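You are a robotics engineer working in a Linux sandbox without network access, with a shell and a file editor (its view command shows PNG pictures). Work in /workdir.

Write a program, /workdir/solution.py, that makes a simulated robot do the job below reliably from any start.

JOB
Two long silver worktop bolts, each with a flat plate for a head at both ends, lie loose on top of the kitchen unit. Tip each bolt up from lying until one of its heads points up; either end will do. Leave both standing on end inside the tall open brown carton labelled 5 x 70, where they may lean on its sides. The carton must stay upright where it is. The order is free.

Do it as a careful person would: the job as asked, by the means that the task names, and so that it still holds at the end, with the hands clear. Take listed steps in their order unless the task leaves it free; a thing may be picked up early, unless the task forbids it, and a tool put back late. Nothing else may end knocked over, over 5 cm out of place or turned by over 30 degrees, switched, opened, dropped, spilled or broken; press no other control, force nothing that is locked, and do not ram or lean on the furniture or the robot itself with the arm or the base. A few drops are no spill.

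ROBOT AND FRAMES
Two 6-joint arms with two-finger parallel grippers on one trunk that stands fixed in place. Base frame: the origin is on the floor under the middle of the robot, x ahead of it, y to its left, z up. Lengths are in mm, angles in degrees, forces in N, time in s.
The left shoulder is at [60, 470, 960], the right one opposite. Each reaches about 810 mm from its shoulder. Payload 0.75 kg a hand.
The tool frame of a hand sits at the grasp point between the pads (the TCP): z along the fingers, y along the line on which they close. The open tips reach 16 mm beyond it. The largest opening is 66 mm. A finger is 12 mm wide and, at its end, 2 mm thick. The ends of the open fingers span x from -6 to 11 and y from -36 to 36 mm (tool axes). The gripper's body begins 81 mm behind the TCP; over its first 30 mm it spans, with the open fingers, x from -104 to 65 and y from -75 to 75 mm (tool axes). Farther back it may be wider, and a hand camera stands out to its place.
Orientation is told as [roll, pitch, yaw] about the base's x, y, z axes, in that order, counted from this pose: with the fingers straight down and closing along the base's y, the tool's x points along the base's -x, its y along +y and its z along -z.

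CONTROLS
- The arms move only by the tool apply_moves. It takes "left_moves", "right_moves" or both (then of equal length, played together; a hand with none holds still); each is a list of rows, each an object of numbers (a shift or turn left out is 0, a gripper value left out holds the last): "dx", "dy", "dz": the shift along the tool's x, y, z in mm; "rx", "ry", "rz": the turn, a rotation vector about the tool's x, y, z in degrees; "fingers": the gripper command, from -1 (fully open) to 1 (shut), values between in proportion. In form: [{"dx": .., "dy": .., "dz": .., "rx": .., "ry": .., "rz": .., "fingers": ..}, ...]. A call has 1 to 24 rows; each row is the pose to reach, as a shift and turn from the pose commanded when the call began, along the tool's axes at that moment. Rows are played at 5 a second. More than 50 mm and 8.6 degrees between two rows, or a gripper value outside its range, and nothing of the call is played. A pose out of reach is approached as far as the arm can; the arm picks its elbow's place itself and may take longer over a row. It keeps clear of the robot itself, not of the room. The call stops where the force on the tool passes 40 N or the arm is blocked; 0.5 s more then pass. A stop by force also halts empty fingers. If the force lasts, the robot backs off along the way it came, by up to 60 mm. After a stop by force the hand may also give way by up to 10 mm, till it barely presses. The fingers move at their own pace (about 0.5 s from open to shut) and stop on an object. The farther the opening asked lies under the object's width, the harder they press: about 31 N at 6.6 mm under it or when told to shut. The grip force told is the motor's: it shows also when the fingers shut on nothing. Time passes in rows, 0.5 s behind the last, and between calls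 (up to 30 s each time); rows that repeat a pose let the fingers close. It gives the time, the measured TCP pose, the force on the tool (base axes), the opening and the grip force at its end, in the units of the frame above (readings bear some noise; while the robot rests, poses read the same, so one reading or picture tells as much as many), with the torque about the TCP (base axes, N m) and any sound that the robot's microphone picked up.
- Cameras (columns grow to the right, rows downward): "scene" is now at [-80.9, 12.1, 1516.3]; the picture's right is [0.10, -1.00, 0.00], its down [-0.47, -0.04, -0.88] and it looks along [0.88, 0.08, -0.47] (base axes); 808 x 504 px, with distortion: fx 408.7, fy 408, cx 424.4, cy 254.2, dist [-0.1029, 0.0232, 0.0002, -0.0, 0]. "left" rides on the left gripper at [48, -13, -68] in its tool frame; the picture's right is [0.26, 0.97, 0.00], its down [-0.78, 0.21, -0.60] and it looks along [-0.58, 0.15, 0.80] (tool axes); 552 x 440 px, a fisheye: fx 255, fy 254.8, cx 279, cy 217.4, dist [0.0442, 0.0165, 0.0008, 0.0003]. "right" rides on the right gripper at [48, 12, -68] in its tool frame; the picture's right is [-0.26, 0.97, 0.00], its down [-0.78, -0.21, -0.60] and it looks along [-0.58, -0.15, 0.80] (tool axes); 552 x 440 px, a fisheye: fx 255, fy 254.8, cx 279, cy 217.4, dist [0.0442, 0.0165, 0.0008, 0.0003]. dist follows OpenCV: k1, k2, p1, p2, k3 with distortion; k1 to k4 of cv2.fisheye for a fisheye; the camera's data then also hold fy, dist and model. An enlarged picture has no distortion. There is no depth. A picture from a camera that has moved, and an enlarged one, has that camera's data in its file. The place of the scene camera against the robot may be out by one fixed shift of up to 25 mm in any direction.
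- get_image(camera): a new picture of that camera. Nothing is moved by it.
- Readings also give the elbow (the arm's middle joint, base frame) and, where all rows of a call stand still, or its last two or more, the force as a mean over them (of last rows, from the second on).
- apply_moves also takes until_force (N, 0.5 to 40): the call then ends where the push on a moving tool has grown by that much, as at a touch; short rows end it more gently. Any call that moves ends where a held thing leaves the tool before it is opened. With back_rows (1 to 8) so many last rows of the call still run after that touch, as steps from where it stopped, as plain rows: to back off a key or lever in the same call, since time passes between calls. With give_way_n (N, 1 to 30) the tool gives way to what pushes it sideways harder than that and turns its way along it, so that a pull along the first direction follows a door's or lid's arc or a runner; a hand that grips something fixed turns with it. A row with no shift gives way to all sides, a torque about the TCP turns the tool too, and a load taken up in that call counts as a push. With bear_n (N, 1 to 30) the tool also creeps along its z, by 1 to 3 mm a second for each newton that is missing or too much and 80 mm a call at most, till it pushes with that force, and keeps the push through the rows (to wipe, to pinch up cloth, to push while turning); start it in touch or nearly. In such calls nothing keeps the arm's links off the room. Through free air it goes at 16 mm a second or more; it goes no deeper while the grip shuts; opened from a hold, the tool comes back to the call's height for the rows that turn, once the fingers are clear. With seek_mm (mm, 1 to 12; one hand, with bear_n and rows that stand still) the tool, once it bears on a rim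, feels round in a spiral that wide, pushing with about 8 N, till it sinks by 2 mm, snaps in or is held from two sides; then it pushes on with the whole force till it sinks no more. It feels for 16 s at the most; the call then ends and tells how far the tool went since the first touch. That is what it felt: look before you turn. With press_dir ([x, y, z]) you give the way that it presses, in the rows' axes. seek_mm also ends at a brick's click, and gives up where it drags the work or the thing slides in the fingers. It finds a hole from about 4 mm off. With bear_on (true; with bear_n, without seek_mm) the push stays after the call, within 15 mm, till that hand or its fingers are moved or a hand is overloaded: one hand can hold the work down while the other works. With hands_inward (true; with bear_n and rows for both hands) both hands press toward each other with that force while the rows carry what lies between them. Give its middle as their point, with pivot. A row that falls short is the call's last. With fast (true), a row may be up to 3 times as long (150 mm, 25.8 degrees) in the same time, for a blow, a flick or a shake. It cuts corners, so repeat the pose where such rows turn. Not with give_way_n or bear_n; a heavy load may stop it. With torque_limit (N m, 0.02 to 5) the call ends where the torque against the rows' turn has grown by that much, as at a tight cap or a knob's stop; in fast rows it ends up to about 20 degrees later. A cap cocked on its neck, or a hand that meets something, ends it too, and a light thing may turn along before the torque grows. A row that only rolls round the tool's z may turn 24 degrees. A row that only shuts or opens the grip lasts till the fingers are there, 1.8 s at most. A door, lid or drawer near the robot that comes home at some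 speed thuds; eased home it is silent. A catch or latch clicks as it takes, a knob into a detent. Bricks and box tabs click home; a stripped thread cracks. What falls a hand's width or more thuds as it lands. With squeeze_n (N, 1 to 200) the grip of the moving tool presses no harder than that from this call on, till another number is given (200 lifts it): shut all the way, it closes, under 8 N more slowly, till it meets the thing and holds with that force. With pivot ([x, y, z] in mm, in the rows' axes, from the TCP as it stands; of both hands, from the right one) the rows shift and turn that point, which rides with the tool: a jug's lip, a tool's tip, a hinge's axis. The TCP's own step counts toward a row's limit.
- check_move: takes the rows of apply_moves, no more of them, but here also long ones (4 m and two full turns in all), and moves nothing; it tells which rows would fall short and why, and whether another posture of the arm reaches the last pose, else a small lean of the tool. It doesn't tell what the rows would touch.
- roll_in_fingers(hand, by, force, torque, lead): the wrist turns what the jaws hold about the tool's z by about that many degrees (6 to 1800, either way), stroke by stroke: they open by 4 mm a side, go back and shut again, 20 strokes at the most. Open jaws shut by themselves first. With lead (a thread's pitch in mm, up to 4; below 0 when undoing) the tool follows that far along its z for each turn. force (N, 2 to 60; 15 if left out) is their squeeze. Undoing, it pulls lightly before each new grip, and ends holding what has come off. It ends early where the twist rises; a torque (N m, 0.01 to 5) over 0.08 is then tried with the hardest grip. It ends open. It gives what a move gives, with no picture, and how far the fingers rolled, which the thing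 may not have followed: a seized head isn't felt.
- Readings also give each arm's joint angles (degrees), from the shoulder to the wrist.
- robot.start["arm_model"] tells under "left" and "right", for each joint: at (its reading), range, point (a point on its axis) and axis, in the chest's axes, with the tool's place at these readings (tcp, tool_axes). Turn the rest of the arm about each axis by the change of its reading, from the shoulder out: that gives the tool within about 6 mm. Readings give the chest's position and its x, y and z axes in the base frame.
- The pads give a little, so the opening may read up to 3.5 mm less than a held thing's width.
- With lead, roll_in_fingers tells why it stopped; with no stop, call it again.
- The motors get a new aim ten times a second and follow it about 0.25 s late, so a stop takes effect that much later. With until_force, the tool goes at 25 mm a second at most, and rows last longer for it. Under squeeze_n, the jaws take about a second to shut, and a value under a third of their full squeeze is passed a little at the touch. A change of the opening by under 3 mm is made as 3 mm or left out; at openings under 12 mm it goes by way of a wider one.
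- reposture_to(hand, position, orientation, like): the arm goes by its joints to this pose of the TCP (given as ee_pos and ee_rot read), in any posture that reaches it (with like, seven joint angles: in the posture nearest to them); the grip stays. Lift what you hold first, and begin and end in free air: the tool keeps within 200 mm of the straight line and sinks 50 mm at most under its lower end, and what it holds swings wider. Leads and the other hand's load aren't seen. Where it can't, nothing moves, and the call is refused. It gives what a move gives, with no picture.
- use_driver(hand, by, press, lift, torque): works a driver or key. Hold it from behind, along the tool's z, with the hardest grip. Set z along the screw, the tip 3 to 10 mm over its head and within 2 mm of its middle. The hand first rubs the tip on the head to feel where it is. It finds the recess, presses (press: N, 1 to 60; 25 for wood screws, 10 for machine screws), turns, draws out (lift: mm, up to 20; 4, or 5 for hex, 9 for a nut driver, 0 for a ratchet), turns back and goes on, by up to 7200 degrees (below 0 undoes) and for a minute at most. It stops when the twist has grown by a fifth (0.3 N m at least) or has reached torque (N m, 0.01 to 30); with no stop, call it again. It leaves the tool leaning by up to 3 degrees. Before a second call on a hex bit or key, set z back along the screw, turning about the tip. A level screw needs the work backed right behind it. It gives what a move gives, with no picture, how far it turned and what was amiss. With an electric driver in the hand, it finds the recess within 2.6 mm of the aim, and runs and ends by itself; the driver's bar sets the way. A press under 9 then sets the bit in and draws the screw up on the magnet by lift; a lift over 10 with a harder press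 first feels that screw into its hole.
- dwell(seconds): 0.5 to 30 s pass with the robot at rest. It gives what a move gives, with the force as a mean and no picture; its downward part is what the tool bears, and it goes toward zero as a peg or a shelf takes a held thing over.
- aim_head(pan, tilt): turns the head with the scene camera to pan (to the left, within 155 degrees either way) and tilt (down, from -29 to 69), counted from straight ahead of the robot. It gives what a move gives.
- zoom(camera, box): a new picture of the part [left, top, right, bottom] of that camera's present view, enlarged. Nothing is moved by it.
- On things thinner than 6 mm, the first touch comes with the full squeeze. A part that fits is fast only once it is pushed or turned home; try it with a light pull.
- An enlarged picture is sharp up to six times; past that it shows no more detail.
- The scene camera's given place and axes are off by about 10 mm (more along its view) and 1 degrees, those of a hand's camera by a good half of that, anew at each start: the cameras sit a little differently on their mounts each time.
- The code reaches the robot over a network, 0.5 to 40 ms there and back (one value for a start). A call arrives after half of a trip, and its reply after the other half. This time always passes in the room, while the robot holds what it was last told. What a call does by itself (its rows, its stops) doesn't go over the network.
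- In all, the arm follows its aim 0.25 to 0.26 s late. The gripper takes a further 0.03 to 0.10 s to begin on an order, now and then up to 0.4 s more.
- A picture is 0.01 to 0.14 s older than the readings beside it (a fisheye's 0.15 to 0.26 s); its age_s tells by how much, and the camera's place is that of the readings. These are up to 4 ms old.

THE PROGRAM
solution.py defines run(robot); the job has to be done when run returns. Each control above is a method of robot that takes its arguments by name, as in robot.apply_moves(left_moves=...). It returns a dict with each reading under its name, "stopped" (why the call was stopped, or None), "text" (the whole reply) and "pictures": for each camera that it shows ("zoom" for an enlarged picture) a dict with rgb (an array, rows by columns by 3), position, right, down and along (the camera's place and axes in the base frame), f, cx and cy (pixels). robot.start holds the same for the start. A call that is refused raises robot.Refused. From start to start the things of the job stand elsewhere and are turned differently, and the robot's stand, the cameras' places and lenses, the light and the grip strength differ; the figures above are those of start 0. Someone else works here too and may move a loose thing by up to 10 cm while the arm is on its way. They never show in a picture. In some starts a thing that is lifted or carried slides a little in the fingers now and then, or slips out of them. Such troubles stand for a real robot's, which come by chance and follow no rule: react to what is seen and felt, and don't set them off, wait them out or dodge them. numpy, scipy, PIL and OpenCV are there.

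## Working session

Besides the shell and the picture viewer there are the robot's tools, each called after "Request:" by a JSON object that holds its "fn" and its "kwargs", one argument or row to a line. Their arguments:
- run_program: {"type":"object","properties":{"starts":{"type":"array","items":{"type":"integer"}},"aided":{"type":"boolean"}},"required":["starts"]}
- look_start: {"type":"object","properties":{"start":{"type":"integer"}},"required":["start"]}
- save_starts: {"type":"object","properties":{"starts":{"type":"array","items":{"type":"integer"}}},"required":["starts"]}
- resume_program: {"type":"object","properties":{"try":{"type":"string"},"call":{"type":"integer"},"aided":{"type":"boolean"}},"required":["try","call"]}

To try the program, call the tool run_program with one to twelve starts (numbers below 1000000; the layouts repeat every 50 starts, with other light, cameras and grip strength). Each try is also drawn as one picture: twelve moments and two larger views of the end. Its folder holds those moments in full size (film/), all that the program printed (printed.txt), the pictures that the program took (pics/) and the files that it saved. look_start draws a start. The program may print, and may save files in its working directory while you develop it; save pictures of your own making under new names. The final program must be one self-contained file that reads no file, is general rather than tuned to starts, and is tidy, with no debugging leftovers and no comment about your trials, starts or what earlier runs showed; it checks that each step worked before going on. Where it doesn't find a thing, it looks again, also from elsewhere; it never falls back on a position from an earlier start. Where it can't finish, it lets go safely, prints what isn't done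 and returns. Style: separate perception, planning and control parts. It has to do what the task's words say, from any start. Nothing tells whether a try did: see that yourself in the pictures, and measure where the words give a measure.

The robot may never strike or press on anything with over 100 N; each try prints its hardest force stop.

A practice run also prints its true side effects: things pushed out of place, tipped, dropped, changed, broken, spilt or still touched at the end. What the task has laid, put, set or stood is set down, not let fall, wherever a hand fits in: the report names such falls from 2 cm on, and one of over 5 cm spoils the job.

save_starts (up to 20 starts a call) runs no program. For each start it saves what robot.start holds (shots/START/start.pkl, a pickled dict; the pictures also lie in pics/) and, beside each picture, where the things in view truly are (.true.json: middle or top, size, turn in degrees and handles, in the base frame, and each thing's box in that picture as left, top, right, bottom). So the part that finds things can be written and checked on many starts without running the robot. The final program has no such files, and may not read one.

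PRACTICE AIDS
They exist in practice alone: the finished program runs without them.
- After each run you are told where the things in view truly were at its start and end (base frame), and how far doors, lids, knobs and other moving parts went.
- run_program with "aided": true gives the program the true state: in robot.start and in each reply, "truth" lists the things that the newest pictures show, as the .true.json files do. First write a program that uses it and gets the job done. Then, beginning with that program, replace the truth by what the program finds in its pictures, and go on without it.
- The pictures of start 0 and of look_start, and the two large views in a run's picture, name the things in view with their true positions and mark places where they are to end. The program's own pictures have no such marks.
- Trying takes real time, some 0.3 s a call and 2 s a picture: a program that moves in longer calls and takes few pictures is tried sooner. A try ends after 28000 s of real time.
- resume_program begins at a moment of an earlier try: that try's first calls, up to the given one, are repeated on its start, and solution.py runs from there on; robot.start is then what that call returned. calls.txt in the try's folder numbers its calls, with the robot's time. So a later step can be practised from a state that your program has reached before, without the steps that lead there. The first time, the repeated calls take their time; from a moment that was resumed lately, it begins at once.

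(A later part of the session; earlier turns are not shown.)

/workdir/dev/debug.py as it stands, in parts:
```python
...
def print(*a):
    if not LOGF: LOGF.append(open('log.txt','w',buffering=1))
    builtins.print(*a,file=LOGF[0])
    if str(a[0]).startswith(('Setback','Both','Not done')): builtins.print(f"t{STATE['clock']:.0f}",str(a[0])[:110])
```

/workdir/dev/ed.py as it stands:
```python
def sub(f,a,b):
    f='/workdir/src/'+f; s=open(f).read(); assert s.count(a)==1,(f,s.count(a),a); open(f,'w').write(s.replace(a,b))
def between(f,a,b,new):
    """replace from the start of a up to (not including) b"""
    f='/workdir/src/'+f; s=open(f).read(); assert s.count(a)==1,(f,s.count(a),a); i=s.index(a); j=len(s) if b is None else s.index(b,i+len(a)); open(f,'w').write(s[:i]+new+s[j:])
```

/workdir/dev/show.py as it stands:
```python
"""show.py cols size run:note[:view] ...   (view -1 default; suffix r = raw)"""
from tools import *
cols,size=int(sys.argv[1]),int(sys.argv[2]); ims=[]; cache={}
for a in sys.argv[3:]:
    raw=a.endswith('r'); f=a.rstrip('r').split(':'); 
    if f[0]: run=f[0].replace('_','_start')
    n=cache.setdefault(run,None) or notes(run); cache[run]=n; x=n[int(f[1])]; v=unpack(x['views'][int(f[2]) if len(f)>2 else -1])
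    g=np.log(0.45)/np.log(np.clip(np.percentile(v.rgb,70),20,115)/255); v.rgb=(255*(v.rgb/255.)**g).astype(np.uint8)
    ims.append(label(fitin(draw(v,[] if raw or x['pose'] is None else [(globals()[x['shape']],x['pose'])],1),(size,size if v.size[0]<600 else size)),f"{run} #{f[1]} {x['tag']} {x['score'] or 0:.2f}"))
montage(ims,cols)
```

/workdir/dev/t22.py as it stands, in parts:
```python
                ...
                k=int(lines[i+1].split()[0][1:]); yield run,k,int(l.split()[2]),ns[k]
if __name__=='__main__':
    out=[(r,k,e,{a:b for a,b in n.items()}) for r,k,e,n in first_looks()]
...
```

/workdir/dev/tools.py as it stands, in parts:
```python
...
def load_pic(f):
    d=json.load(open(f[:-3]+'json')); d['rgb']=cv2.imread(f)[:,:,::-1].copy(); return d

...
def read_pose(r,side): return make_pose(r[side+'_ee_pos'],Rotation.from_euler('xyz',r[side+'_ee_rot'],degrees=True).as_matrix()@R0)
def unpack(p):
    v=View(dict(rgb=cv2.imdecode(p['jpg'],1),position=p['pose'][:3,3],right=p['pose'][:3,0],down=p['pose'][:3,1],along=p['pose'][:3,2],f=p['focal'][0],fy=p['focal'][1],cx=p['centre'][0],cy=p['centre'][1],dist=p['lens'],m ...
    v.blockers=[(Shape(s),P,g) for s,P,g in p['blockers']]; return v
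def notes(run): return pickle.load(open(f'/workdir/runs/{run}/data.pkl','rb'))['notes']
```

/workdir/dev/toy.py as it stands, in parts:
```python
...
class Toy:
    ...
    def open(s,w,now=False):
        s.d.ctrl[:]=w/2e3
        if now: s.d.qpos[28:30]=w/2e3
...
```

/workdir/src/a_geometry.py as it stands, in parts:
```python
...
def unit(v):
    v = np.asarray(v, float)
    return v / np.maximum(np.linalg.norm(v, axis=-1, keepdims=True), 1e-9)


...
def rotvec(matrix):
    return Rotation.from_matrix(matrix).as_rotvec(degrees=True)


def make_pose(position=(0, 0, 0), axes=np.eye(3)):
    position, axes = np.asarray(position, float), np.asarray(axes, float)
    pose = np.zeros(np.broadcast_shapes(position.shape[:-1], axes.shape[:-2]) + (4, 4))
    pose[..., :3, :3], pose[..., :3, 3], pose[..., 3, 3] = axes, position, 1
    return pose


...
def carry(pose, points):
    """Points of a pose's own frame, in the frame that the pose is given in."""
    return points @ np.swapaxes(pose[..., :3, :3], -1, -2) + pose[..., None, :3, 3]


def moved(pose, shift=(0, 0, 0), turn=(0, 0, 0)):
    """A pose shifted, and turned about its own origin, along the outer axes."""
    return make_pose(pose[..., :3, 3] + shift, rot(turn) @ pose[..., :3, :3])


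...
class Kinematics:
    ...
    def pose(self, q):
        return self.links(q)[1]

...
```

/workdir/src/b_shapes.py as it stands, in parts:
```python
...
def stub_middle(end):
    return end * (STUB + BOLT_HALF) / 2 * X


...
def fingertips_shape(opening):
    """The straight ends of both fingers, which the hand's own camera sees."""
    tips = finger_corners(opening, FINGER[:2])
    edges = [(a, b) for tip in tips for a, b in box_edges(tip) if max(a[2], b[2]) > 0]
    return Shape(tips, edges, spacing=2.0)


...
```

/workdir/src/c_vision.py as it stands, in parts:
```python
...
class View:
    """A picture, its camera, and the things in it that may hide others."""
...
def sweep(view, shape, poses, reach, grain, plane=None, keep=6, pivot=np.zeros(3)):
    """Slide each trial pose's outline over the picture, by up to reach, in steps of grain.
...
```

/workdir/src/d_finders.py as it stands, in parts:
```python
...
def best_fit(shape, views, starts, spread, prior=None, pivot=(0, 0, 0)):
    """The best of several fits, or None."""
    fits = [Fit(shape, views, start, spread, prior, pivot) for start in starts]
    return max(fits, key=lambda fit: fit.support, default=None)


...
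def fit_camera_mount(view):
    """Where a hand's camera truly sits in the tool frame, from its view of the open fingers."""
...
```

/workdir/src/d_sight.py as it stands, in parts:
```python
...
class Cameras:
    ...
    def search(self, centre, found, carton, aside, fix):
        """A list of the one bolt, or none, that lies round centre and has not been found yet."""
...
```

```bash
cd /workdir/dev && grep -h "in hand" -A1 ../runs/018_start55/log.txt ../runs/018_start57/log.txt ../runs/018_start53/log.txt | grep -v "^--" | paste - - | cut -c1-150; python show.py 3 480 018_55:9:1 :15:1 :20:1 :64:1 :69:1 :74:1
```

```text
#9 c34 t41 in hand 0.72 n149 [ 0.  -1.   0.2 -0.7  0.  -0.3]	held [-0.1 -0.3 -1.4  1.4  1.5  0.3]
#10 c38 t49 in hand 0.61 n149 [ 0.   0.3  2.6 -2.1 -0.  -0.2]	held [-1.2 -1.3  0.9  3.4  1.5  1. ]
#15 c54 t68 in hand 0.55 n148 [ 1.2  0.7  0.5 -2.4  0.  -0.4]	held [-1.4 -0.7 -1.3  3.7  1.6  0.9]
#20 c64 t79 in hand 0.53 n148 [ 1.1  0.7  0.5 -2.3  0.  -0.4]	held [-1.3 -0.7 -1.3  3.6  1.5  0.9]
#42 c116 t162 in hand 0.74 n141 [ 0.8  1.  -0.2  0.4  0.  -0.2]	held [-1.1  0.1 -1.3 -0.7  1.3 -0.2]
#43 c120 t173 in hand 0.77 n137 [ 0.6  0.2 -0.4  0.9 -0.   0.6]	held [-1.4  0.3 -1.9 -1.8  1.2 -0. ]
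#48 c134 t190 in hand 0.73 n137 [ 0.5  0.3 -0.4  0.6 -0.   0.4]	held [-1.4  0.3 -1.8 -1.4  1.3 -0.1]
#64 c167 t254 in hand 0.54 n139 [ 1.7 -0.2 -0.5 -2.8  0.  -1.2]	held [-2.4 -0.6 -2.4  2.3  1.3 -0.1]
#69 c183 t276 in hand 0.58 n141 [ 1.  -0.2  1.2 -0.2  0.  -0.3]	held [-2.5  0.2 -0.5 -0.4  1.3 -0.4]
#74 c194 t287 in hand 0.58 n141 [ 1.  -0.3  1.1 -1.4  0.  -0.9]	held [-2.4 -0.1 -0.6  0.9  1.3 -0.4]
#22 c82 t92 in hand 0.77 n133 [-2.1 -2.3 -0.5  0.7  0.   0.6]	held [ 0.2  0.1 -0.5 -0.8  2.   0.5]
#23 c86 t100 in hand 0.68 n134 [ 0.4 -0.1 -0.7 -1.1  0.  -0.5]	held [ 0.1 -0.2 -1.2  0.4  2.1  0.4]
#28 c101 t117 in hand 0.72 n133 [ 0.5 -0.  -0.8 -1.   0.1 -0.5]	held [ 0.1 -0.1 -1.3  0.3  2.1  0.4]
#52 c163 t210 in hand 0.53 n151 [-1.2 -0.6 -0.6  4.9  0.1  1.8]	held [-1.7 -1.4 -0.4  5.5 -0.7 -0.1]
#53 c167 t219 in hand 0.71 n151 [ 0.1  0.1 -0.5  4.4  0.1  2. ]	held [-1.8 -2.2 -0.9 10.3 -0.9 -0.1]
#58 c179 t234 in hand 0.65 n151 [ 0.2  0.  -0.7  2.8  0.1  1.4]	held [-1.8 -1.7 -1.   8.6 -0.8 -0. ]
#9 c35 t41 in hand 0.76 n143 [ 0.7  1.2  0.7 -0.3  0.1 -0.1]	held [-0.2  0.5 -1.4 -0.2 -0.4 -0.1]
#10 c39 t48 in hand 0.58 n142 [ 0.2 -0.5 -0.4  2.9 -0.1  0.9]	held [-0.3  1.  -1.9 -3.3 -0.5 -0.5]
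#15 c52 t62 in hand 0.60 n142 [ 0.4 -0.6 -1.3  2.4 -0.1  0.7]	held [-0.1  0.8 -2.8 -2.7 -0.5 -0.5]
#45 c129 t186 in hand 0.77 n128 [-0.4 12.4  0.7 -3.8 -0.   8.8]	held [-3.3 -0.  -2.  -0.3  0.3  0.4]
#46 c135 t197 in hand 0.65 n127 [ 0.1 -0.7 -0.  -0.3 -0.1 -0.8]	held [-3.4  0.  -2.2  0.3  0.2 -0.1]
#51 c160 t233 in hand 0.74 n157 [ 0.5  1.6  1.1  0.2 -0.   0.5]	held [-0.4 -0.  -3.   0.5  0.4  0.4]
#53 c166 t245 in hand 0.61 n157 [-0.2 -0.2  1.1  7.4  0.   2.9]	held [-0.1 -1.8 -2.   8.4  0.4 -0.2]
#59 c180 t264 in hand 0.61 n157 [-0.2 -0.3  0.9  6.4  0.   2.5]	held [-0.2 -1.4 -2.3  7.3  0.4 -0.1]
#65 c191 t274 in hand 0.59 n159 [-0.1 -0.3  0.7  4.8  0.   1.8]	held [-0.2 -1.  -2.5  5.6  0.4 -0. ]
```

View /workdir/dbg/m.png

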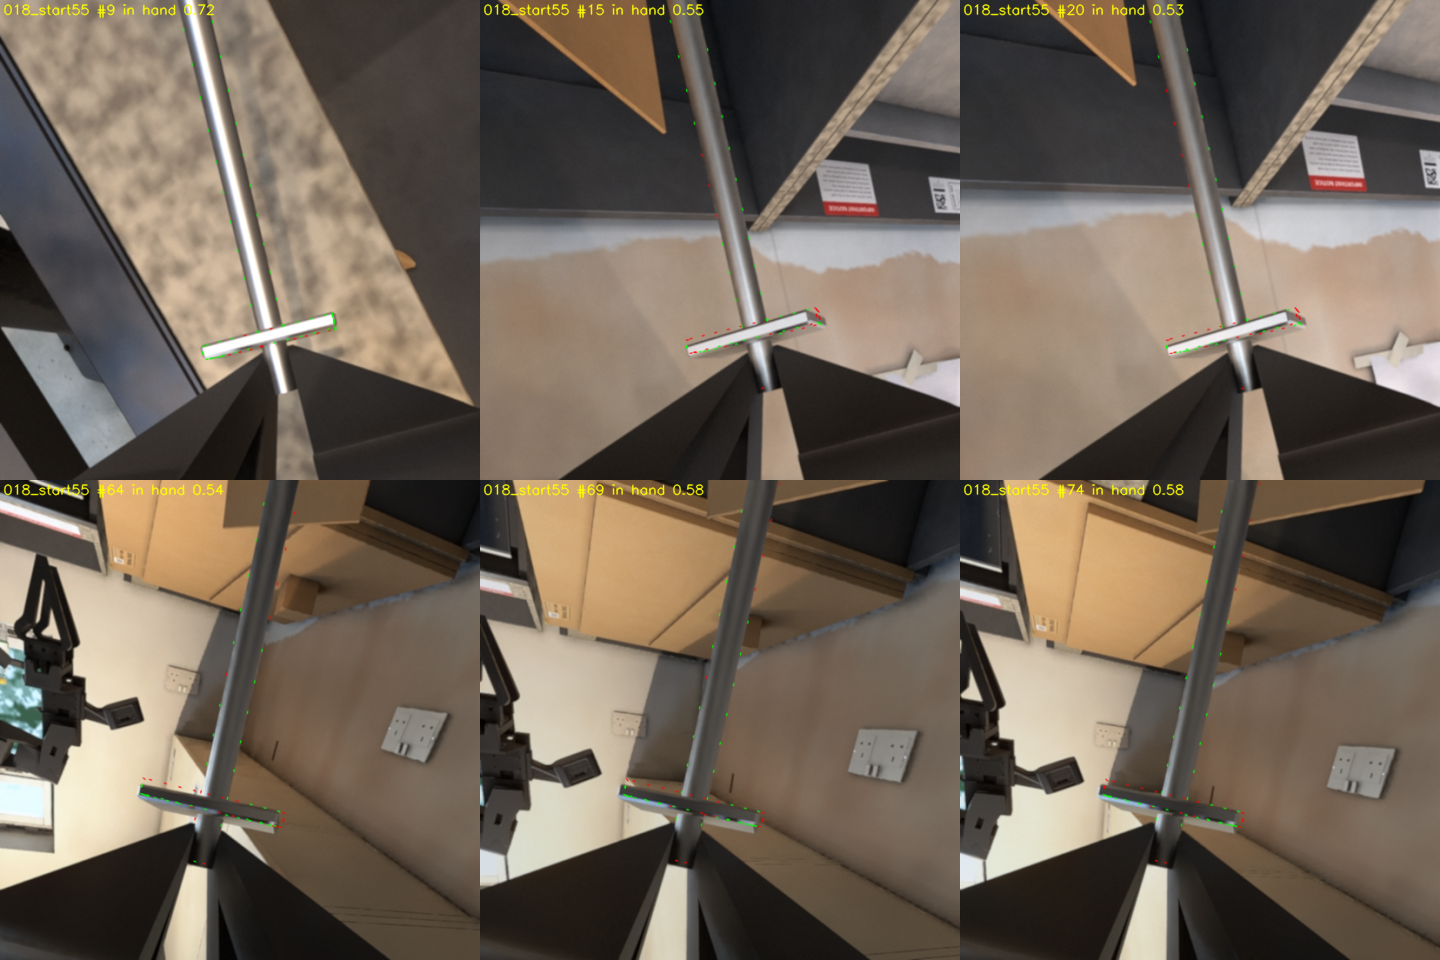

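```bash
cd /workdir/dev && cat > t37.py <<'E'
from tools import *
def trial(views, held, end, swings, rolls, droll, dswing):
    stub = stub_middle(end)
    pinch = make_pose(carry(held, stub[None])[0] * [1, 0, 1])
    rod = unit(held[:3, 0] * [1, 0, 1])
    axes = rot(np.degrees(np.cross(held[:3, 0], rod))) @ held[:3, :3]
    sight = unit(pinch[:3, 3] - views[-1].eye)
    def seed(swing=0, roll=0, depth=0):
        return moved(pinch, depth * sight, swing * Y) @ make_pose(axes=axes @ rot(roll * X)) @ make_pose(-stub)
    seeds = itertools.starmap(seed, itertools.product(swings, rolls, (-3, 0, 3)))
    starts = [seed()] + sweep(views[-1], BOLT, seeds, 8, 0.5, None, 8, stub)
    f=best_fit(BOLT, views, starts, [3, 0.7, 2.5, droll, dswing, max(2,droll/2)], seed(), stub)
    r=rotvec(inv(seed())[:3,:3]@f.pose[:3,:3]); return f, f'{f.score:.2f}/{f.support:.0f} roll{r[0]:.0f} sw{r[1]:.0f} y{r[2]:.0f}'
if __name__=='__main__':
  for a in sys.argv[1:]:
    run,ks=a.split(':'); N=notes(run.replace('_','_start'))
    for k in map(int,ks.split(',')):
        x=N[k]; held=x['prior']; end=min((1,-1),key=lambda e:np.linalg.norm(carry(held,stub_middle(e)[None]))); V=[unpack(v) for v in x['views']]
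        print(run,k,f"was {x['score']:.2f}",'|',trial(V,held,end,[0],range(-10,11,5),5,.3)[1],'|',trial(V,held,end,[0],range(-45,46,5),25,.3)[1],'|',trial(V,held,end,range(-24,25,4),range(-45,46,9),25,10)[1],flush=True)
E
python t37.py 018_55:9,10,15,20,42,43,48,64,69,74 018_57:22,23,28,52,53,58 018_53:9,10,15,45,46,51,53,59,65 018_54:9,10,37,38,43,59,64,81,87,93,113
```

```text
018_55 9 was 0.72 | 0.72/70 roll-1 sw-0 y-0 | 0.72/70 roll-1 sw-0 y-0 | 0.74/73 roll-1 sw-1 y-0
018_55 10 was 0.61 | 0.61/51 roll-2 sw0 y-1 | 0.60/50 roll-3 sw0 y-1 | 0.72/65 roll-5 sw7 y0
018_55 15 was 0.55 | 0.55/43 roll-2 sw-0 y-1 | 0.59/50 roll-14 sw0 y-1 | 0.68/61 roll-13 sw6 y0
018_55 20 was 0.53 | 0.53/39 roll-2 sw-0 y-1 | 0.59/49 roll-14 sw0 y-1 | 0.70/63 roll-12 sw6 y0
018_55 42 was 0.74 | 0.74/70 roll0 sw-0 y0 | 0.74/75 roll11 sw-0 y0 | 0.72/64 roll-38 sw-0 y0
018_55 43 was 0.77 | 0.77/72 roll1 sw0 y-0 | 0.74/74 roll13 sw-0 y-0 | 0.74/75 roll13 sw-0 y0
018_55 48 was 0.73 | 0.73/66 roll1 sw0 y0 | 0.72/68 roll4 sw-0 y-0 | 0.71/67 roll4 sw-0 y-0
018_55 64 was 0.54 | 0.54/38 roll-4 sw-0 y0 | 0.63/55 roll-16 sw0 y1 | 0.74/68 roll-15 sw6 y1
018_55 69 was 0.58 | 0.58/45 roll-1 sw-0 y0 | 0.62/50 roll-12 sw-0 y0 | 0.73/70 roll-15 sw6 y1
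018_55 74 was 0.58 | 0.57/43 roll-3 sw-0 y0 | 0.62/53 roll-18 sw0 y1 | 0.73/68 roll-15 sw6 y1
018_57 22 was 0.77 | 0.77/70 roll1 sw-0 y-0 | 0.75/73 roll-15 sw-0 y-1 | 0.77/74 roll37 sw-2 y-0
018_57 23 was 0.68 | 0.68/58 roll-1 sw-0 y-0 | 0.68/57 roll-2 sw-0 y-0 | 0.72/67 roll-3 sw-2 y-0
018_57 28 was 0.72 | 0.72/63 roll-1 sw-0 y-0 | 0.73/69 roll-3 sw-0 y-0 | 0.74/71 roll-11 sw-2 y-1
018_57 52 was 0.53 | 0.55/41 roll-6 sw0 y0 | 0.63/55 roll-13 sw0 y0 | 0.67/61 roll-14 sw2 y0
018_57 53 was 0.71 | 0.71/68 roll-5 sw0 y0 | 0.71/69 roll-6 sw0 y0 | 0.75/75 roll-7 sw1 y0
018_57 58 was 0.65 | 0.65/59 roll-3 sw0 y-0 | 0.70/66 roll-7 sw0 y0 | 0.74/74 roll-7 sw1 y0
018_53 9 was 0.76 | 0.77/74 roll-0 sw-0 y0 | 0.77/75 roll-1 sw0 y0 | 0.78/78 roll-1 sw-1 y0
018_53 10 was 0.58 | 0.58/45 roll3 sw0 y1 | 0.65/55 roll13 sw0 y0 | 0.71/63 roll13 sw3 y-0
018_53 15 was 0.60 | 0.62/51 roll3 sw0 y0 | 0.68/60 roll13 sw0 y0 | 0.77/71 roll13 sw3 y-0
018_53 45 was 0.77 | 0.77/68 roll0 sw-0 y-0 | 0.77/69 roll1 sw-0 y-1 | 0.77/68 roll1 sw-0 y-1
018_53 46 was 0.65 | 0.65/50 roll-1 sw0 y0 | 0.65/51 roll-1 sw0 y0 | 0.67/53 roll0 sw1 y0
018_53 51 was 0.74 | 0.74/77 roll-0 sw-0 y-0 | 0.74/77 roll-1 sw-0 y-0 | 0.74/77 roll-1 sw-0 y-0
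018_53 53 was 0.61 | 0.64/56 roll-9 sw-0 y0 | 0.66/63 roll-14 sw0 y0 | 0.67/65 roll-15 sw1 y0
018_53 59 was 0.61 | 0.67/63 roll-9 sw-0 y0 | 0.73/75 roll-15 sw0 y0 | 0.73/74 roll-15 sw0 y0
018_53 65 was 0.59 | 0.68/64 roll-9 sw-0 y0 | 0.76/80 roll-15 sw-0 y0 | 0.76/80 roll-15 sw-0 y0
018_54 9 was 0.77 | 0.77/67 roll-1 sw0 y-0 | 0.77/67 roll-1 sw0 y0 | 0.77/74 roll-4 sw-6 y-1
018_54 10 was 0.80 | 0.80/71 roll-0 sw0 y0 | 0.80/71 roll-0 sw0 y0 | 0.79/75 roll-0 sw-5 y-1
018_54 37 was 0.69 | 0.69/63 roll1 sw0 y0 | 0.69/63 roll1 sw0 y0 | 0.69/62 roll1 sw1 y0
018_54 38 was 0.68 | 0.68/62 roll-1 sw0 y-0 | 0.68/62 roll-1 sw0 y-0 | 0.73/78 roll-4 sw8 y0
018_54 43 was 0.66 | 0.66/59 roll1 sw0 y-0 | 0.66/59 roll1 sw0 y-0 | 0.68/69 roll-6 sw8 y1
018_54 59 was 0.63 | 0.63/52 roll1 sw-0 y0 | 0.63/52 roll1 sw-0 y0 | 0.69/72 roll-4 sw8 y1
018_54 64 was 0.65 | 0.65/56 roll1 sw-0 y0 | 0.65/56 roll1 sw-0 y0 | 0.71/68 roll-2 sw8 y1
018_54 81 was 0.78 | 0.62/51 roll4 sw-0 y1 | 0.66/58 roll9 sw-0 y1 | 0.80/79 roll7 sw-6 y1
018_54 87 was 0.65 | 0.66/56 roll6 sw-0 y1 | 0.68/59 roll8 sw0 y1 | 0.74/73 roll8 sw8 y1
018_54 93 was 0.63 | 0.64/54 roll6 sw-0 y1 | 0.67/59 roll9 sw0 y1 | 0.75/74 roll9 sw-5 y1
018_54 113 was 0.51 | 0.41/20 roll2 sw0 y2 | 0.54/44 roll14 sw0 y2 | 0.78/87 roll16 sw-13 y2
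```

```bash
cd /workdir/dev && cat > t38.py <<'E'
import glob,re,numpy as np
np.set_printoptions(precision=1,suppress=True,linewidth=170)
for d in sorted(glob.glob('/workdir/runs/01[578]_start*')):
    L=open(d+'/log.txt').read().splitlines(); cur=None; hs=[]
    for l in L+['deliver']:
        if l.startswith('deliver'):
            if cur: print(d[14:],' '.join(hs),'| first',cur[0],'sum',np.sum(cur,0),round(np.linalg.norm(np.sum(cur,0))))
            cur=[]; hs=[]
        if 'in hand' in l and cur is not None: hs.append(l.split()[5])
        m=re.search(r'stereo ([\d.]+) n(\d+) \[(.*)\]',l)
        if m and float(m[1])>.45 and int(m[2])>60: cur.append(np.array(m[3].split(),float)[3:])
E
python t38.py
```

```text
015_start15 0.73 0.73 0.75 | first [ 3.2  2.1 -3.2] sum [ 2.9  1.9 -6.1] 7
015_start15 0.71 0.69 | first [-0.2  0.3  3.1] sum [-0.4 -0.1  3.6] 4
015_start16 0.74 0.74 0.71 0.81 | first [-0.6  2.1 -2.2] sum [-0.7  2.7 -1.8] 3
015_start16 0.72 0.71 0.71 | first [-4.4 -2.9  1.1] sum [-3.7 -2.8  0.6] 5
015_start18 0.72 0.71 0.69 0.74 | first [-2.1  0.4  7.5] sum [-1.4  0.4  9. ] 9
015_start18 0.70 0.68 0.71 | first [-3.7  0.3  5.7] sum [-3.6  0.4  8.6] 9
015_start19 0.71 0.72 0.72 | first [ 2.   1.8 -0.3] sum [1.5 1.4 0.2] 2
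015_start19 0.68 0.60 | first [-4.5  2.1 -3.5] sum [-4.6  2.6 -4.1] 7
015_start20 0.81 0.79 0.67 | first [-0.3 -1.4 -2. ] sum [-0.5 -1.1 -3.1] 3
015_start20 0.68 0.67 | first [ 3.1 -0.3  0.9] sum [ 3.3 -0.9  0.3] 3
015_start21 0.76 0.77 0.80 0.65 | first [ 0.8  2.8 -0.5] sum [ 1.5  2.5 -0.8] 3
015_start21 0.71 0.70 0.70 | first [-3.9  4.1  9. ] sum [-4.2  4.  13.8] 15
015_start23 0.79 0.72 0.75 | first [2.  1.3 0.3] sum [ 1.9  1.  -0.1] 2
015_start23 0.80 0.80 | first [-0.3  1.3  0. ] sum [-0.2  1.5 -0.2] 2
015_start24 0.65 0.73 0.68 0.79 | first [-3.7  3.9 -0.9] sum [-2.9  3.8  0.9] 5
015_start24 0.68 0.71 | first [-0.6  2.8 -0.8] sum [-0.6  2.4 -0. ] 2
015_start25 0.65 0.66 0.76 | first [ 4.7 -4.  -6.7] sum [ 3.4 -4.7 -8.5] 10
015_start25 0.74 0.75 0.75 | first [-0.  -3.4  5.8] sum [ 0.9 -3.1  6.1] 7
015_start61 0.72 0.72 0.67 | first [ 1.4 -0.9 -1.5] sum [ 0.5 -0.5 -2.3] 2
015_start61 0.67 0.67 | first [1.4 1.7 1.8] sum [2. 2. 2.] 3
017_start26 0.68 0.67 0.66 0.73 | first [-1.7 -1.  -6.6] sum [ -2.6  -0.8 -10. ] 10
017_start26 0.76 0.69 0.69 | first [-3.8 -1.2  6.1] sum [-3.4 -1.2  8. ] 9
017_start28 0.76 0.73 0.72 | first [ 1.3 -0.1 -1.7] sum [ 1.6  0.3 -0.8] 2
017_start28 0.68 0.68 0.68 | first [ 0.2 -5.7 -3.5] sum [ 0.3 -5.9 -4.9] 8
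017_start68 0.72 0.76 0.74 | first [0.4 1.8 1.5] sum [1.4 1.9 1.7] 3
017_start68 0.74 0.77 | first [-2.4  1.2 -0.2] sum [-2.1  0.9 -1.4] 3
017_start74 0.64 0.61 0.75 0.67 | first [ 0.1  2.3 -5.6] sum [ 0.6  1.3 -7.8] 8
017_start74 0.56 0.56 | first [  0.6   2.3 -12. ] sum [  0.6   2.3 -12. ] 12
017_start74 0.62 0.69 0.66 | first [ 0.6  1.9 -9.6] sum [ -0.    2.2 -10.7] 11
018_start29 0.73 0.69 | first [0.8 0.5 3.2] sum [1.  0.7 3.3] 4
018_start50 0.81 0.81 0.77 | first [ 2.1 -0.5 -0.5] sum [ 1.8 -0.8 -0.4] 2
018_start50 0.72 0.72 | first [ 0.7 -1.3  0.3] sum [ 0.3 -1.9 -0. ] 2
018_start51 0.75 0.68 0.75 | first [ 1.5 -1.4 -2.1] sum [ 1.2 -1.6 -2.9] 4
018_start51 0.74 0.74 | first [-2.9  6.2  4.1] sum [-2.5  7.2  4.3] 9
018_start52 0.80 0.78 0.75 | first [ 1.7 -1.5  0.2] sum [ 1.7 -1.4 -0.3] 2
018_start52 0.81 0.79 | first [ 1.  -0.3  0.5] sum [ 1.2 -0.4  2.1] 2
018_start53 0.58 0.60 0.77 | first [ 0.7  1.9 -9.7] sum [ -0.8   0.4 -13.4] 13
018_start53 0.61 0.61 0.59 | first [ 0.8 -4.9 -4.7] sum [ 0.6 -2.  -8. ] 8
018_start54 0.80 0.75 0.69 | first [ 2.   2.6 -0.5] sum [ 1.9  2.8 -1.8] 4
018_start54 0.68 0.66 | first [1.6 0.2 2.3] sum [1.7 1.  2.4] 3
018_start54 0.63 0.65 | first [ 0.  -1.9  3.3] sum [-0.6 -2.   3.1] 4
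018_start54 0.78 0.65 0.63 | first [-5.7 -3.5  6.8] sum [-4.5 -2.5  9. ] 10
018_start55 0.61 0.55 0.53 0.74 | first [ 7.4 -4.8  4.4] sum [ 6.2 -2.5  8.7] 11
018_start55 0.77 0.73 | first [-0.6 -2.   1.2] sum [-0.7 -2.2  1.6] 3
018_start55 0.54 0.58 0.58 | first [-7.3  2.1 15.5] sum [-7.  -0.3 16.6] 18
018_start56 0.75 0.70 0.74 0.78 | first [ 0.6 -1.8  3.3] sum [ 1.1 -1.8  3.7] 4
018_start56 0.71 0.73 | first [ 2.  -2.4  0.8] sum [ 1.9 -2.4  0.2] 3
018_start57 0.68 0.72 0.53 | first [ 0.1 -0.5  0.4] sum [ 0.  -0.6  1.3] 1
018_start57 0.71 0.65 | first [ 2.6  0.1 -4.6] sum [ 2.6 -0.2 -6.5] 7
018_start58 0.72 0.70 0.76 | first [ 2.5  0.1 -2. ] sum [ 2.2  1.5 -3.6] 4
018_start58 0.72 0.70 0.70 | first [-0.4 -2.7  1.5] sum [-0.5 -2.5  1.3] 3
018_start59 0.74 0.77 0.79 0.70 | first [ 3.7  3.1 -0.8] sum [ 3.7  3.8 -1.3] 5
018_start59 0.80 0.79 | first [ 0.3  0.4 -0.1] sum [ 0.3  0.6 -0.5] 1
018_start78 0.73 0.71 0.73 | first [ 1.3  2.1 -2. ] sum [ 1.4  0.3 -2.1] 3
018_start78 0.72 0.70 0.69 | first [ 1.6 -4.4 -5.9] sum [ 1.4 -5.7 -8.5] 10
```

```bash
cd /workdir/dev && cat > t39.py <<'E'
"""mount calibration: start view vs later open-finger views vs joint"""
from tools import *
import os
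tips=fingertips_shape(66)
def cal(views,step=3,keep=4):
    starts=[np.eye(4)]
    for v in views: starts+=sweep(v,tips,[make_pose(d*v.pose[:3,2]) for d in np.arange(-12,13,step)],14,.5,None,keep)
    return best_fit(tips,views,starts,[5,5,5,.5,.5,.5],np.eye(4))
ds=sorted(glob.glob('/workdir/runs/01[78]_start*'))[int(sys.argv[1])::2]
for d in ds:
    files=sorted(glob.glob(d+'/pics/*_left.png')+glob.glob(d+'/pics/*_right.png')); N=notes(os.path.basename(d))
    st=pickle.load(open(f"/workdir/shots/0/start.pkl",'rb'))
    for side in('left','right'):
        v0=View(load_pic(f'{d}/pics/000_{side}.png')); nominal=inv(read_pose(st,side))@v0.pose; v0.pose=nominal
        vs=[]
        for x in N:
            if x['tag'] in('before hand','peek','carton before hand') and np.ptp(x['views'][0]['blockers'][0][0][0][:,1])>0 and abs(x['views'][0]['blockers'][0][0][0][:,1]).min()>32 and (x['views'][0]['pose'][1,0]>0)==(nominal[1,0]>0) and np.abs(x['views'][0]['pose'][:3,:3]-nominal[:3,:3]).max()<.1:
                v=unpack(x['views'][0]); v.blockers=[]; v.pose=nominal; vs.append((x['tag'],v))
        vs=vs[:2]; F=lambda f:f'{f.score:.2f}{f.pose[:3,3].round(1)}'
        print(d[14:],side[0],'start',F(cal([v0])),*[f'| {t[:4]} {F(cal([v]))}' for t,v in vs],'|| joint',F(cal([v0]+[v for t,v in vs[:1]])),flush=True)
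E
export OMP_NUM_THREADS=1; python t39.py 0 > /tmp/a.txt & python t39.py 1 > /tmp/b.txt; wait; cat /tmp/a.txt /tmp/b.txt | sort | sed 's/  */ /g'
```

```text
017_start26 l start 0.68[ 0.7 2.3 -4.9] | befo 0.58[ 0.7 2.3 -4.9] | befo 0.61[ 0.5 2.4 -4.4] || joint 0.65[ 0.7 2.3 -4.9]
017_start26 r start 0.70[-5.5 -4.8 1.3] | befo 0.58[-5.6 -4.8 1.6] || joint 0.66[-5.6 -4.8 1.5]
017_start28 l start 0.63[0.6 1.8 4.9] | peek 0.81[0.6 1.8 4.9] | befo 0.57[0.6 1.7 4.8] || joint 0.75[0.6 1.8 4.9]
017_start28 r start 0.66[ 6.3 1. -6.2] | befo 0.63[ 6.2 1. -6.1] | befo 0.66[ 6.2 1. -6.1] || joint 0.67[ 6.3 1. -6.2]
017_start68 l start 0.69[ 0.9 -3. -0.9] | befo 0.67[ 0.9 -2.9 -0.8] | befo 0.59[ 0.9 -2.9 -0.8] || joint 0.70[ 0.9 -3. -0.8]
017_start68 r start 0.77[ 2.5 -1.6 -4.4] | befo 0.69[ 2.4 -1.6 -4.1] || joint 0.76[ 2.4 -1.6 -4.2]
017_start74 l start 0.65[ 3.6 4.2 -3. ] | befo 0.60[ 3.5 4.2 -3. ] || joint 0.65[ 3.6 4.2 -3. ]
017_start74 r start 0.68[-2.2 -4.6 2.6] | befo 0.51[-2.3 -4.5 3.2] | befo 0.42[ 0.2 -2. -2.2] || joint 0.62[-2.3 -4.5 2.9]
018_start29 l start 0.72[ 4.9 1.1 -3. ] | befo 0.64[ 4.9 1.1 -2.8] || joint 0.71[ 4.9 1.1 -2.9]
018_start29 r start 0.53[-4.5 -2.3 -5.7] | befo 0.65[-7.1 -4.7 -0.3] | befo 0.66[-7. -4.7 -0.6] || joint 0.67[-7.1 -4.8 -0.6]
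018_start50 l start 0.60[ 1.3 -3.6 -0.4] | befo 0.62[ 1.2 -3.6 -0.5] | peek 0.76[ 1.2 -3.5 -0.6] || joint 0.63[ 1.2 -3.6 -0.5]
018_start50 r start 0.72[ 8.3 -0.3 -8.4] | befo 0.66[ 8.3 -0.2 -8.3] || joint 0.72[ 8.3 -0.2 -8.4]
018_start51 l start 0.73[-3.8 -3.5 2.2] | befo 0.63[-3.8 -3.5 2.3] || joint 0.71[-3.8 -3.4 2.2]
018_start51 r start 0.69[ 6.7 -3.2 -1.8] | befo 0.53[ 6.7 -3.2 -1.5] | peek 0.70[ 6.6 -3.1 -1.5] || joint 0.63[ 6.7 -3.1 -1.7]
018_start52 l start 0.72[ 1.4 -1.6 2. ] | befo 0.57[ 1.4 -1.5 2.2] || joint 0.67[ 1.4 -1.6 2.1]
018_start52 r start 0.69[ 1.6 -4.5 -4. ] | befo 0.65[ 1.6 -4.5 -3.8] | peek 0.63[ 1.6 -4.4 -4. ] || joint 0.70[ 1.6 -4.5 -3.9]
018_start53 l start 0.76[2.5 2.6 8.9] | befo 0.57[ 4.6 -0.4 1.9] | peek 0.60[ 4.6 -0.5 2. ] || joint 0.76[2.5 2.6 8.9]
018_start53 r start 0.69[ 7.5 1.1 -10.6] | befo 0.66[ 7.5 1.2 -10.4] | befo 0.67[ 7.5 1.2 -10.5] || joint 0.70[ 7.5 1.2 -10.5]
018_start54 l start 0.64[ 4.4 -1.2 1.8] | befo 0.66[ 4.4 -1.2 1.7] || joint 0.67[ 4.4 -1.2 1.7]
018_start54 r start 0.73[10. -1.9 -4. ] | befo 0.59[10. -1.9 -3.9] | peek 0.76[ 9.9 -1.9 -3.5] || joint 0.69[10. -1.9 -4. ]
018_start55 l start 0.62[ 2.9 -4.2 -5.9] | befo 0.57[ 3. -4.1 -5.9] || joint 0.62[ 2.9 -4.2 -5.9]
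018_start55 r start 0.70[ 2.5 -0.9 0.2] | befo 0.52[ 2.3 -1.1 1.1] | peek 0.70[ 2.3 -1. 1.1] || joint 0.62[ 2.4 -1. 0.4]
018_start56 l start 0.73[1.9 1.2 1.3] | befo 0.66[1.8 1.1 1.7] | befo 0.73[1.9 1.2 1.4] || joint 0.72[1.8 1.2 1.5]
018_start56 r start 0.47[ 9.8 -1.2 -6.2] | peek 0.57[ 11.2 -2.2 -10.9] | befo 0.47[ 9.4 -0.9 -4.7] || joint 0.70[ 11.6 -2.5 -12.4]
018_start57 l start 0.64[ 7. 3.1 -2.9] | befo 0.63[ 6.9 3.2 -2.9] | peek 0.77[ 6.7 3.2 -2.1] || joint 0.66[ 6.9 3.1 -2.9]
018_start57 r start 0.69[ 5.8 2.2 -5.9] | befo 0.58[ 5.8 2.2 -5.6] || joint 0.66[ 5.8 2.2 -5.8]
018_start58 l start 0.61[-3.7 5.7 9.6] | befo 0.64[-3.8 5.8 10. ] | befo 0.74[-3.6 5.8 9.8] || joint 0.65[-3.8 5.8 10. ]
018_start58 r start 0.74[-9.1 -0.3 5.2] | peek 0.71[-9. -0.2 5.3] | befo 0.43[-6.2 2.3 -0.5] || joint 0.75[-9.1 -0.2 5.3]
018_start59 l start 0.69[ 4.3 2.2 -0.5] | befo 0.71[ 4.3 2.2 -0.2] || joint 0.73[ 4.3 2.1 -0.4]
018_start59 r start 0.76[-3.4 -2.4 7.1] | befo 0.62[-3.3 -2.4 7.2] | peek 0.77[-3.6 -2.4 7.7] || joint 0.72[-3.4 -2.4 7.2]
018_start78 l start 0.62[ 1.4 -2.9 -2.9] | befo 0.66[ 1.4 -2.9 -2.9] || joint 0.67[ 1.4 -3. -2.9]
018_start78 r start 0.68[ 0.5 -5.1 -3.4] | befo 0.64[ 0.3 -5. -3.2] | peek 0.76[ 0.1 -5.2 -2.5] || joint 0.68[ 0.4 -5. -3.3]
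```

```bash
cd /workdir/dev && python - <<'E'
s=open('t39.py').read()
s=s.replace("    return best_fit(tips,views,starts,[5,5,5,.5,.5,.5],np.eye(4))","""    f=best_fit(tips,views,starts,[5,5,5,.5,.5,.5],np.eye(4))
    ends=carry(f.pose,np.array([[3,-33,16],[3,33,16.]])); sights=unit(ends-views[0].eye)
    return best_fit(tips,views,[moved(f.pose,d*s) for s in sights for d in range(-12,13,2)],[5,5,5,.5,.5,.5],np.eye(4))""").replace("np.arange(-12,13,step)","np.arange(-18,19,step)")
open('t39.py','w').write(s)
E
export OMP_NUM_THREADS=1; time (python t39.py 0 > /tmp/a.txt & python t39.py 1 > /tmp/b.txt; wait); cat /tmp/a.txt /tmp/b.txt | sort | sed 's/  */ /g'
```

```text
017_start26 l start 0.68[ 0.7 2.3 -4.9] | befo 0.58[ 0.7 2.3 -4.9] | befo 0.61[ 0.5 2.4 -4.4] || joint 0.65[ 0.7 2.3 -4.9]
017_start26 r start 0.70[-5.5 -4.8 1.3] | befo 0.58[-5.6 -4.8 1.6] || joint 0.66[-5.6 -4.8 1.4]
017_start28 l start 0.63[0.6 1.8 4.9] | peek 0.81[0.6 1.8 4.9] | befo 0.57[0.6 1.7 4.8] || joint 0.75[0.6 1.8 5. ]
017_start28 r start 0.66[ 6.3 1. -6.2] | befo 0.63[ 6.2 1. -6.1] | befo 0.66[ 6.2 1. -6.1] || joint 0.67[ 6.3 1. -6.2]
017_start68 l start 0.69[ 0.9 -3. -0.9] | befo 0.67[ 0.9 -2.9 -0.8] | befo 0.59[ 0.9 -2.9 -0.8] || joint 0.70[ 0.9 -3. -0.8]
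017_start68 r start 0.77[ 2.5 -1.6 -4.4] | befo 0.69[ 2.4 -1.6 -4.1] || joint 0.76[ 2.4 -1.6 -4.2]
017_start74 l start 0.65[ 3.6 4.2 -3. ] | befo 0.60[ 3.5 4.2 -3. ] || joint 0.65[ 3.6 4.2 -3. ]
017_start74 r start 0.68[-2.2 -4.6 2.6] | befo 0.51[-2.3 -4.6 3.2] | befo 0.50[-2.3 -4.6 3.2] || joint 0.62[-2.3 -4.5 2.9]
018_start29 l start 0.72[ 4.9 1.1 -3. ] | befo 0.64[ 4.9 1.1 -2.8] || joint 0.71[ 4.9 1.1 -2.9]
018_start29 r start 0.63[-7. -4.9 -0.8] | befo 0.65[-7.1 -4.7 -0.3] | befo 0.67[-7. -4.7 -0.6] || joint 0.67[-7.1 -4.8 -0.6]
018_start50 l start 0.60[ 1.3 -3.6 -0.5] | befo 0.62[ 1.2 -3.6 -0.5] | peek 0.76[ 1.2 -3.5 -0.6] || joint 0.63[ 1.2 -3.6 -0.5]
018_start50 r start 0.72[ 8.3 -0.3 -8.4] | befo 0.66[ 8.3 -0.2 -8.3] || joint 0.72[ 8.3 -0.2 -8.3]
018_start51 l start 0.73[-3.8 -3.5 2.2] | befo 0.63[-3.8 -3.5 2.3] || joint 0.71[-3.8 -3.4 2.3]
018_start51 r start 0.69[ 6.7 -3.2 -1.8] | befo 0.53[ 6.7 -3.2 -1.5] | peek 0.70[ 6.6 -3.1 -1.5] || joint 0.63[ 6.7 -3.1 -1.7]
018_start52 l start 0.72[ 1.4 -1.6 2. ] | befo 0.57[ 1.4 -1.5 2.2] || joint 0.67[ 1.4 -1.6 2.1]
018_start52 r start 0.69[ 1.6 -4.5 -4. ] | befo 0.65[ 1.6 -4.5 -3.8] | peek 0.63[ 1.6 -4.4 -4. ] || joint 0.70[ 1.6 -4.5 -3.9]
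018_start53 l start 0.76[2.5 2.6 8.9] | befo 0.71[2.6 2.6 8.9] | peek 0.72[2.6 2.6 8.9] || joint 0.76[2.5 2.6 8.9]
018_start53 r start 0.69[ 7.5 1.1 -10.6] | befo 0.66[ 7.5 1.2 -10.4] | befo 0.67[ 7.5 1.2 -10.5] || joint 0.70[ 7.5 1.2 -10.5]
018_start54 l start 0.64[ 4.4 -1.2 1.8] | befo 0.66[ 4.4 -1.2 1.7] || joint 0.67[ 4.4 -1.2 1.7]
018_start54 r start 0.73[10. -1.9 -4. ] | befo 0.59[10. -1.9 -3.9] | peek 0.76[ 9.9 -1.9 -3.5] || joint 0.69[10. -1.9 -4. ]
018_start55 l start 0.62[ 2.9 -4.2 -5.9] | befo 0.57[ 3. -4.1 -5.9] || joint 0.62[ 2.9 -4.2 -5.9]
018_start55 r start 0.70[ 2.5 -0.9 0.2] | befo 0.52[ 2.2 -1.1 1.1] | peek 0.70[ 2.3 -1. 1.1] || joint 0.62[ 2.4 -1. 0.5]
018_start56 l start 0.73[1.9 1.2 1.3] | befo 0.66[1.8 1.1 1.7] | befo 0.73[1.9 1.2 1.4] || joint 0.72[1.8 1.2 1.5]
018_start56 r start 0.68[ 11.6 -2.5 -12.5] | peek 0.59[ 11.4 -2.4 -11.5] | befo 0.66[ 11.5 -2.4 -12.2] || joint 0.70[ 11.6 -2.5 -12.4]
018_start57 l start 0.64[ 7. 3.1 -2.9] | befo 0.63[ 6.9 3.2 -2.9] | peek 0.77[ 6.7 3.2 -2.1] || joint 0.66[ 6.9 3.1 -2.9]
018_start57 r start 0.69[ 5.8 2.2 -5.9] | befo 0.58[ 5.8 2.2 -5.6] || joint 0.66[ 5.8 2.2 -5.8]
018_start58 l start 0.61[-3.7 5.7 9.6] | befo 0.64[-3.8 5.8 10. ] | befo 0.74[-3.6 5.8 9.8] || joint 0.65[-3.8 5.8 10. ]
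018_start58 r start 0.74[-9.1 -0.3 5.3] | peek 0.71[-9.1 -0.2 5.3] | befo 0.43[-6.2 2.3 -0.4] || joint 0.75[-9.1 -0.2 5.3]
018_start59 l start 0.69[ 4.3 2.2 -0.5] | befo 0.71[ 4.3 2.2 -0.2] || joint 0.73[ 4.3 2.1 -0.4]
018_start59 r start 0.76[-3.4 -2.4 7.1] | befo 0.62[-3.3 -2.4 7.2] | peek 0.77[-3.6 -2.4 7.7] || joint 0.72[-3.4 -2.4 7.2]
018_start78 l start 0.62[ 1.4 -2.9 -2.9] | befo 0.66[ 1.4 -2.9 -2.9] || joint 0.67[ 1.4 -3. -2.9]
018_start78 r start 0.68[ 0.5 -5.1 -3.4] | befo 0.64[ 0.3 -5. -3.2] | peek 0.76[ 0.1 -5.2 -2.5] || joint 0.68[ 0.4 -5. -3.3]
real	0m35.583s
user	1m8.959s
sys	0m0.666s
```

```bash
cd /workdir/dev && cat > /tmp/e1.py <<'E'
from ed import *
between('d_finders.py','def fit_camera_mount(view):','def fit_held_bolt','''def fit_camera_mount(view):
    """Where a hand's camera truly sits in the tool frame, from its view of the open fingers.

    One fingertip alone fits anywhere along its line of sight, so both lines are searched.
    """
    tips, spread = fingertips_shape(FULL_OPENING), [5, 5, 5, 0.5, 0.5, 0.5]
    seeds = [make_pose(depth * view.pose[:3, 2]) for depth in range(-18, 19, 3)]
    pose = best_fit(tips, [view], sweep(view, tips, seeds, 16, 0.5), spread, np.eye(4)).pose
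    sights = [unit(carry(pose, tip)[:4].mean(0) - view.eye) for tip in tips.solids]
    starts = [moved(pose, depth * sight) for sight in sights for depth in range(-12, 13, 2)]
    fit = best_fit(tips, [view], starts, spread, np.eye(4))
    print("mount", round(fit.score, 2), fit.pose[:3, 3]) #DBG
    return inv(fit.pose) @ view.pose


''')
E
PYTHONPATH=. python /tmp/e1.py; python - <<'E'
from tools import *
for s in range(30):
    st=pickle.load(open(f'../shots/{s}/start.pkl','rb'))
    for side in('left','right'):
        v=View(st['pictures'][side]); v.pose=inv(read_pose(st,side))@v.pose; print(s,side[0],end=' '); fit_camera_mount(v)
E
```

```text
0 l mount 0.56 [ 1.58 -3.69 -0.29]
0 r mount 0.67 [ 3.99  1.29 -5.25]
1 l mount 0.7 [ 1.29 -0.68 -0.08]
1 r mount 0.73 [-4.3 -6.   4.4]
2 l mount 0.71 [-3.32  2.84  3.07]
2 r mount 0.72 [-2.79  4.89  4.3 ]
3 l mount 0.72 [-0.74  0.59  0.58]
3 r mount 0.7 [-3.42 -4.1   8.83]
4 l mount 0.77 [ 2.41  0.23 -0.38]
4 r mount 0.73 [-1.3   9.8  -2.27]
5 l mount 0.74 [ 4.28 -0.45 -1.39]
5 r mount 0.73 [4.76 2.97 5.82]
6 l mount 0.67 [ 2.67 -4.06 -0.89]
6 r mount 0.7 [ 8.02  7.18 -1.39]
7 l mount 0.59 [-3.73  1.04  4.06]
7 r mount 0.7 [-0.1  -3.97  2.8 ]
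8 l mount 0.67 [-4.39 -1.01  3.6 ]
8 r mount 0.73 [-2.08 -0.67  2.51]
9 l mount 0.69 [ 3.69 -0.72 -1.51]
9 r mount 0.79 [-5.5   2.57  8.63]
10 l mount 0.71 [-2.12  4.05  2.54]
10 r mount 0.72 [-0.32  1.84  5.09]
11 l mount 0.69 [ 4.75 -6.28 -1.37]
11 r mount 0.65 [-3.51  4.77 -4.91]
12 l mount 0.69 [-5.2   5.35  7.5 ]
12 r mount 0.7 [  8.14  -0.61 -12.56]
13 l mount 0.73 [-2.14 -4.15  3.22]
13 r mount 0.72 [ 7.77 -0.95 -7.76]
14 l mount 0.7 [-11.04   5.08   1.61]
14 r mount 0.78 [-1.24  4.98  1.89]
15 l mount 0.68 [-8.41 -3.45  1.96]
15 r mount 0.68 [-8.93 -0.06 -1.62]
16 l mount 0.77 [ 4.7  -5.54 -3.44]
16 r mount 0.74 [ 3.04  2.46 -2.47]
17 l mount 0.68 [-7.27  0.63  2.5 ]
17 r mount 0.65 [ 1.14  1.94 -8.43]
18 l mount 0.72 [  8.25  -1.44 -10.79]
18 r mount 0.77 [1.71 4.19 3.32]
19 l mount 0.74 [ 1.75 -4.52  0.34]
19 r mount 0.74 [ 2.95 -4.94 -4.22]
20 l mount 0.68 [ 8.53 -5.14 -6.73]
20 r mount 0.74 [ 0.28 -0.95 -1.68]
21 l mount 0.7 [  8.92  -1.28 -10.77]
21 r mount 0.68 [ 5.45 -0.44 -0.64]
22 l mount 0.64 [ 0.6  -3.25  5.71]
22 r mount 0.73 [ 7.81 -2.    1.91]
23 l mount 0.65 [ 0.5  -1.29 -5.47]
23 r mount 0.72 [ 0.51  4.74 -8.53]
24 l mount 0.73 [ 2.21  0.14 -5.79]
24 r mount 0.73 [ 1.3   0.11 -5.85]
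25 l mount 0.75 [-2.   -1.57 -1.75]
25 r mount 0.74 [ 5.75 -7.89 -9.54]
26 l mount 0.68 [ 0.58  2.25 -4.95]
26 r mount 0.71 [-5.52 -4.87  1.39]
27 l mount 0.67 [1.95 1.87 0.68]
27 r mount 0.71 [ 0.1  -2.14 -2.15]
28 l mount 0.63 [0.21 1.7  5.  ]
28 r mount 0.67 [ 6.19  0.85 -6.05]
29 l mount 0.72 [ 4.87  1.4  -2.61]
29 r mount 0.63 [-7.1  -4.32  0.12]
```

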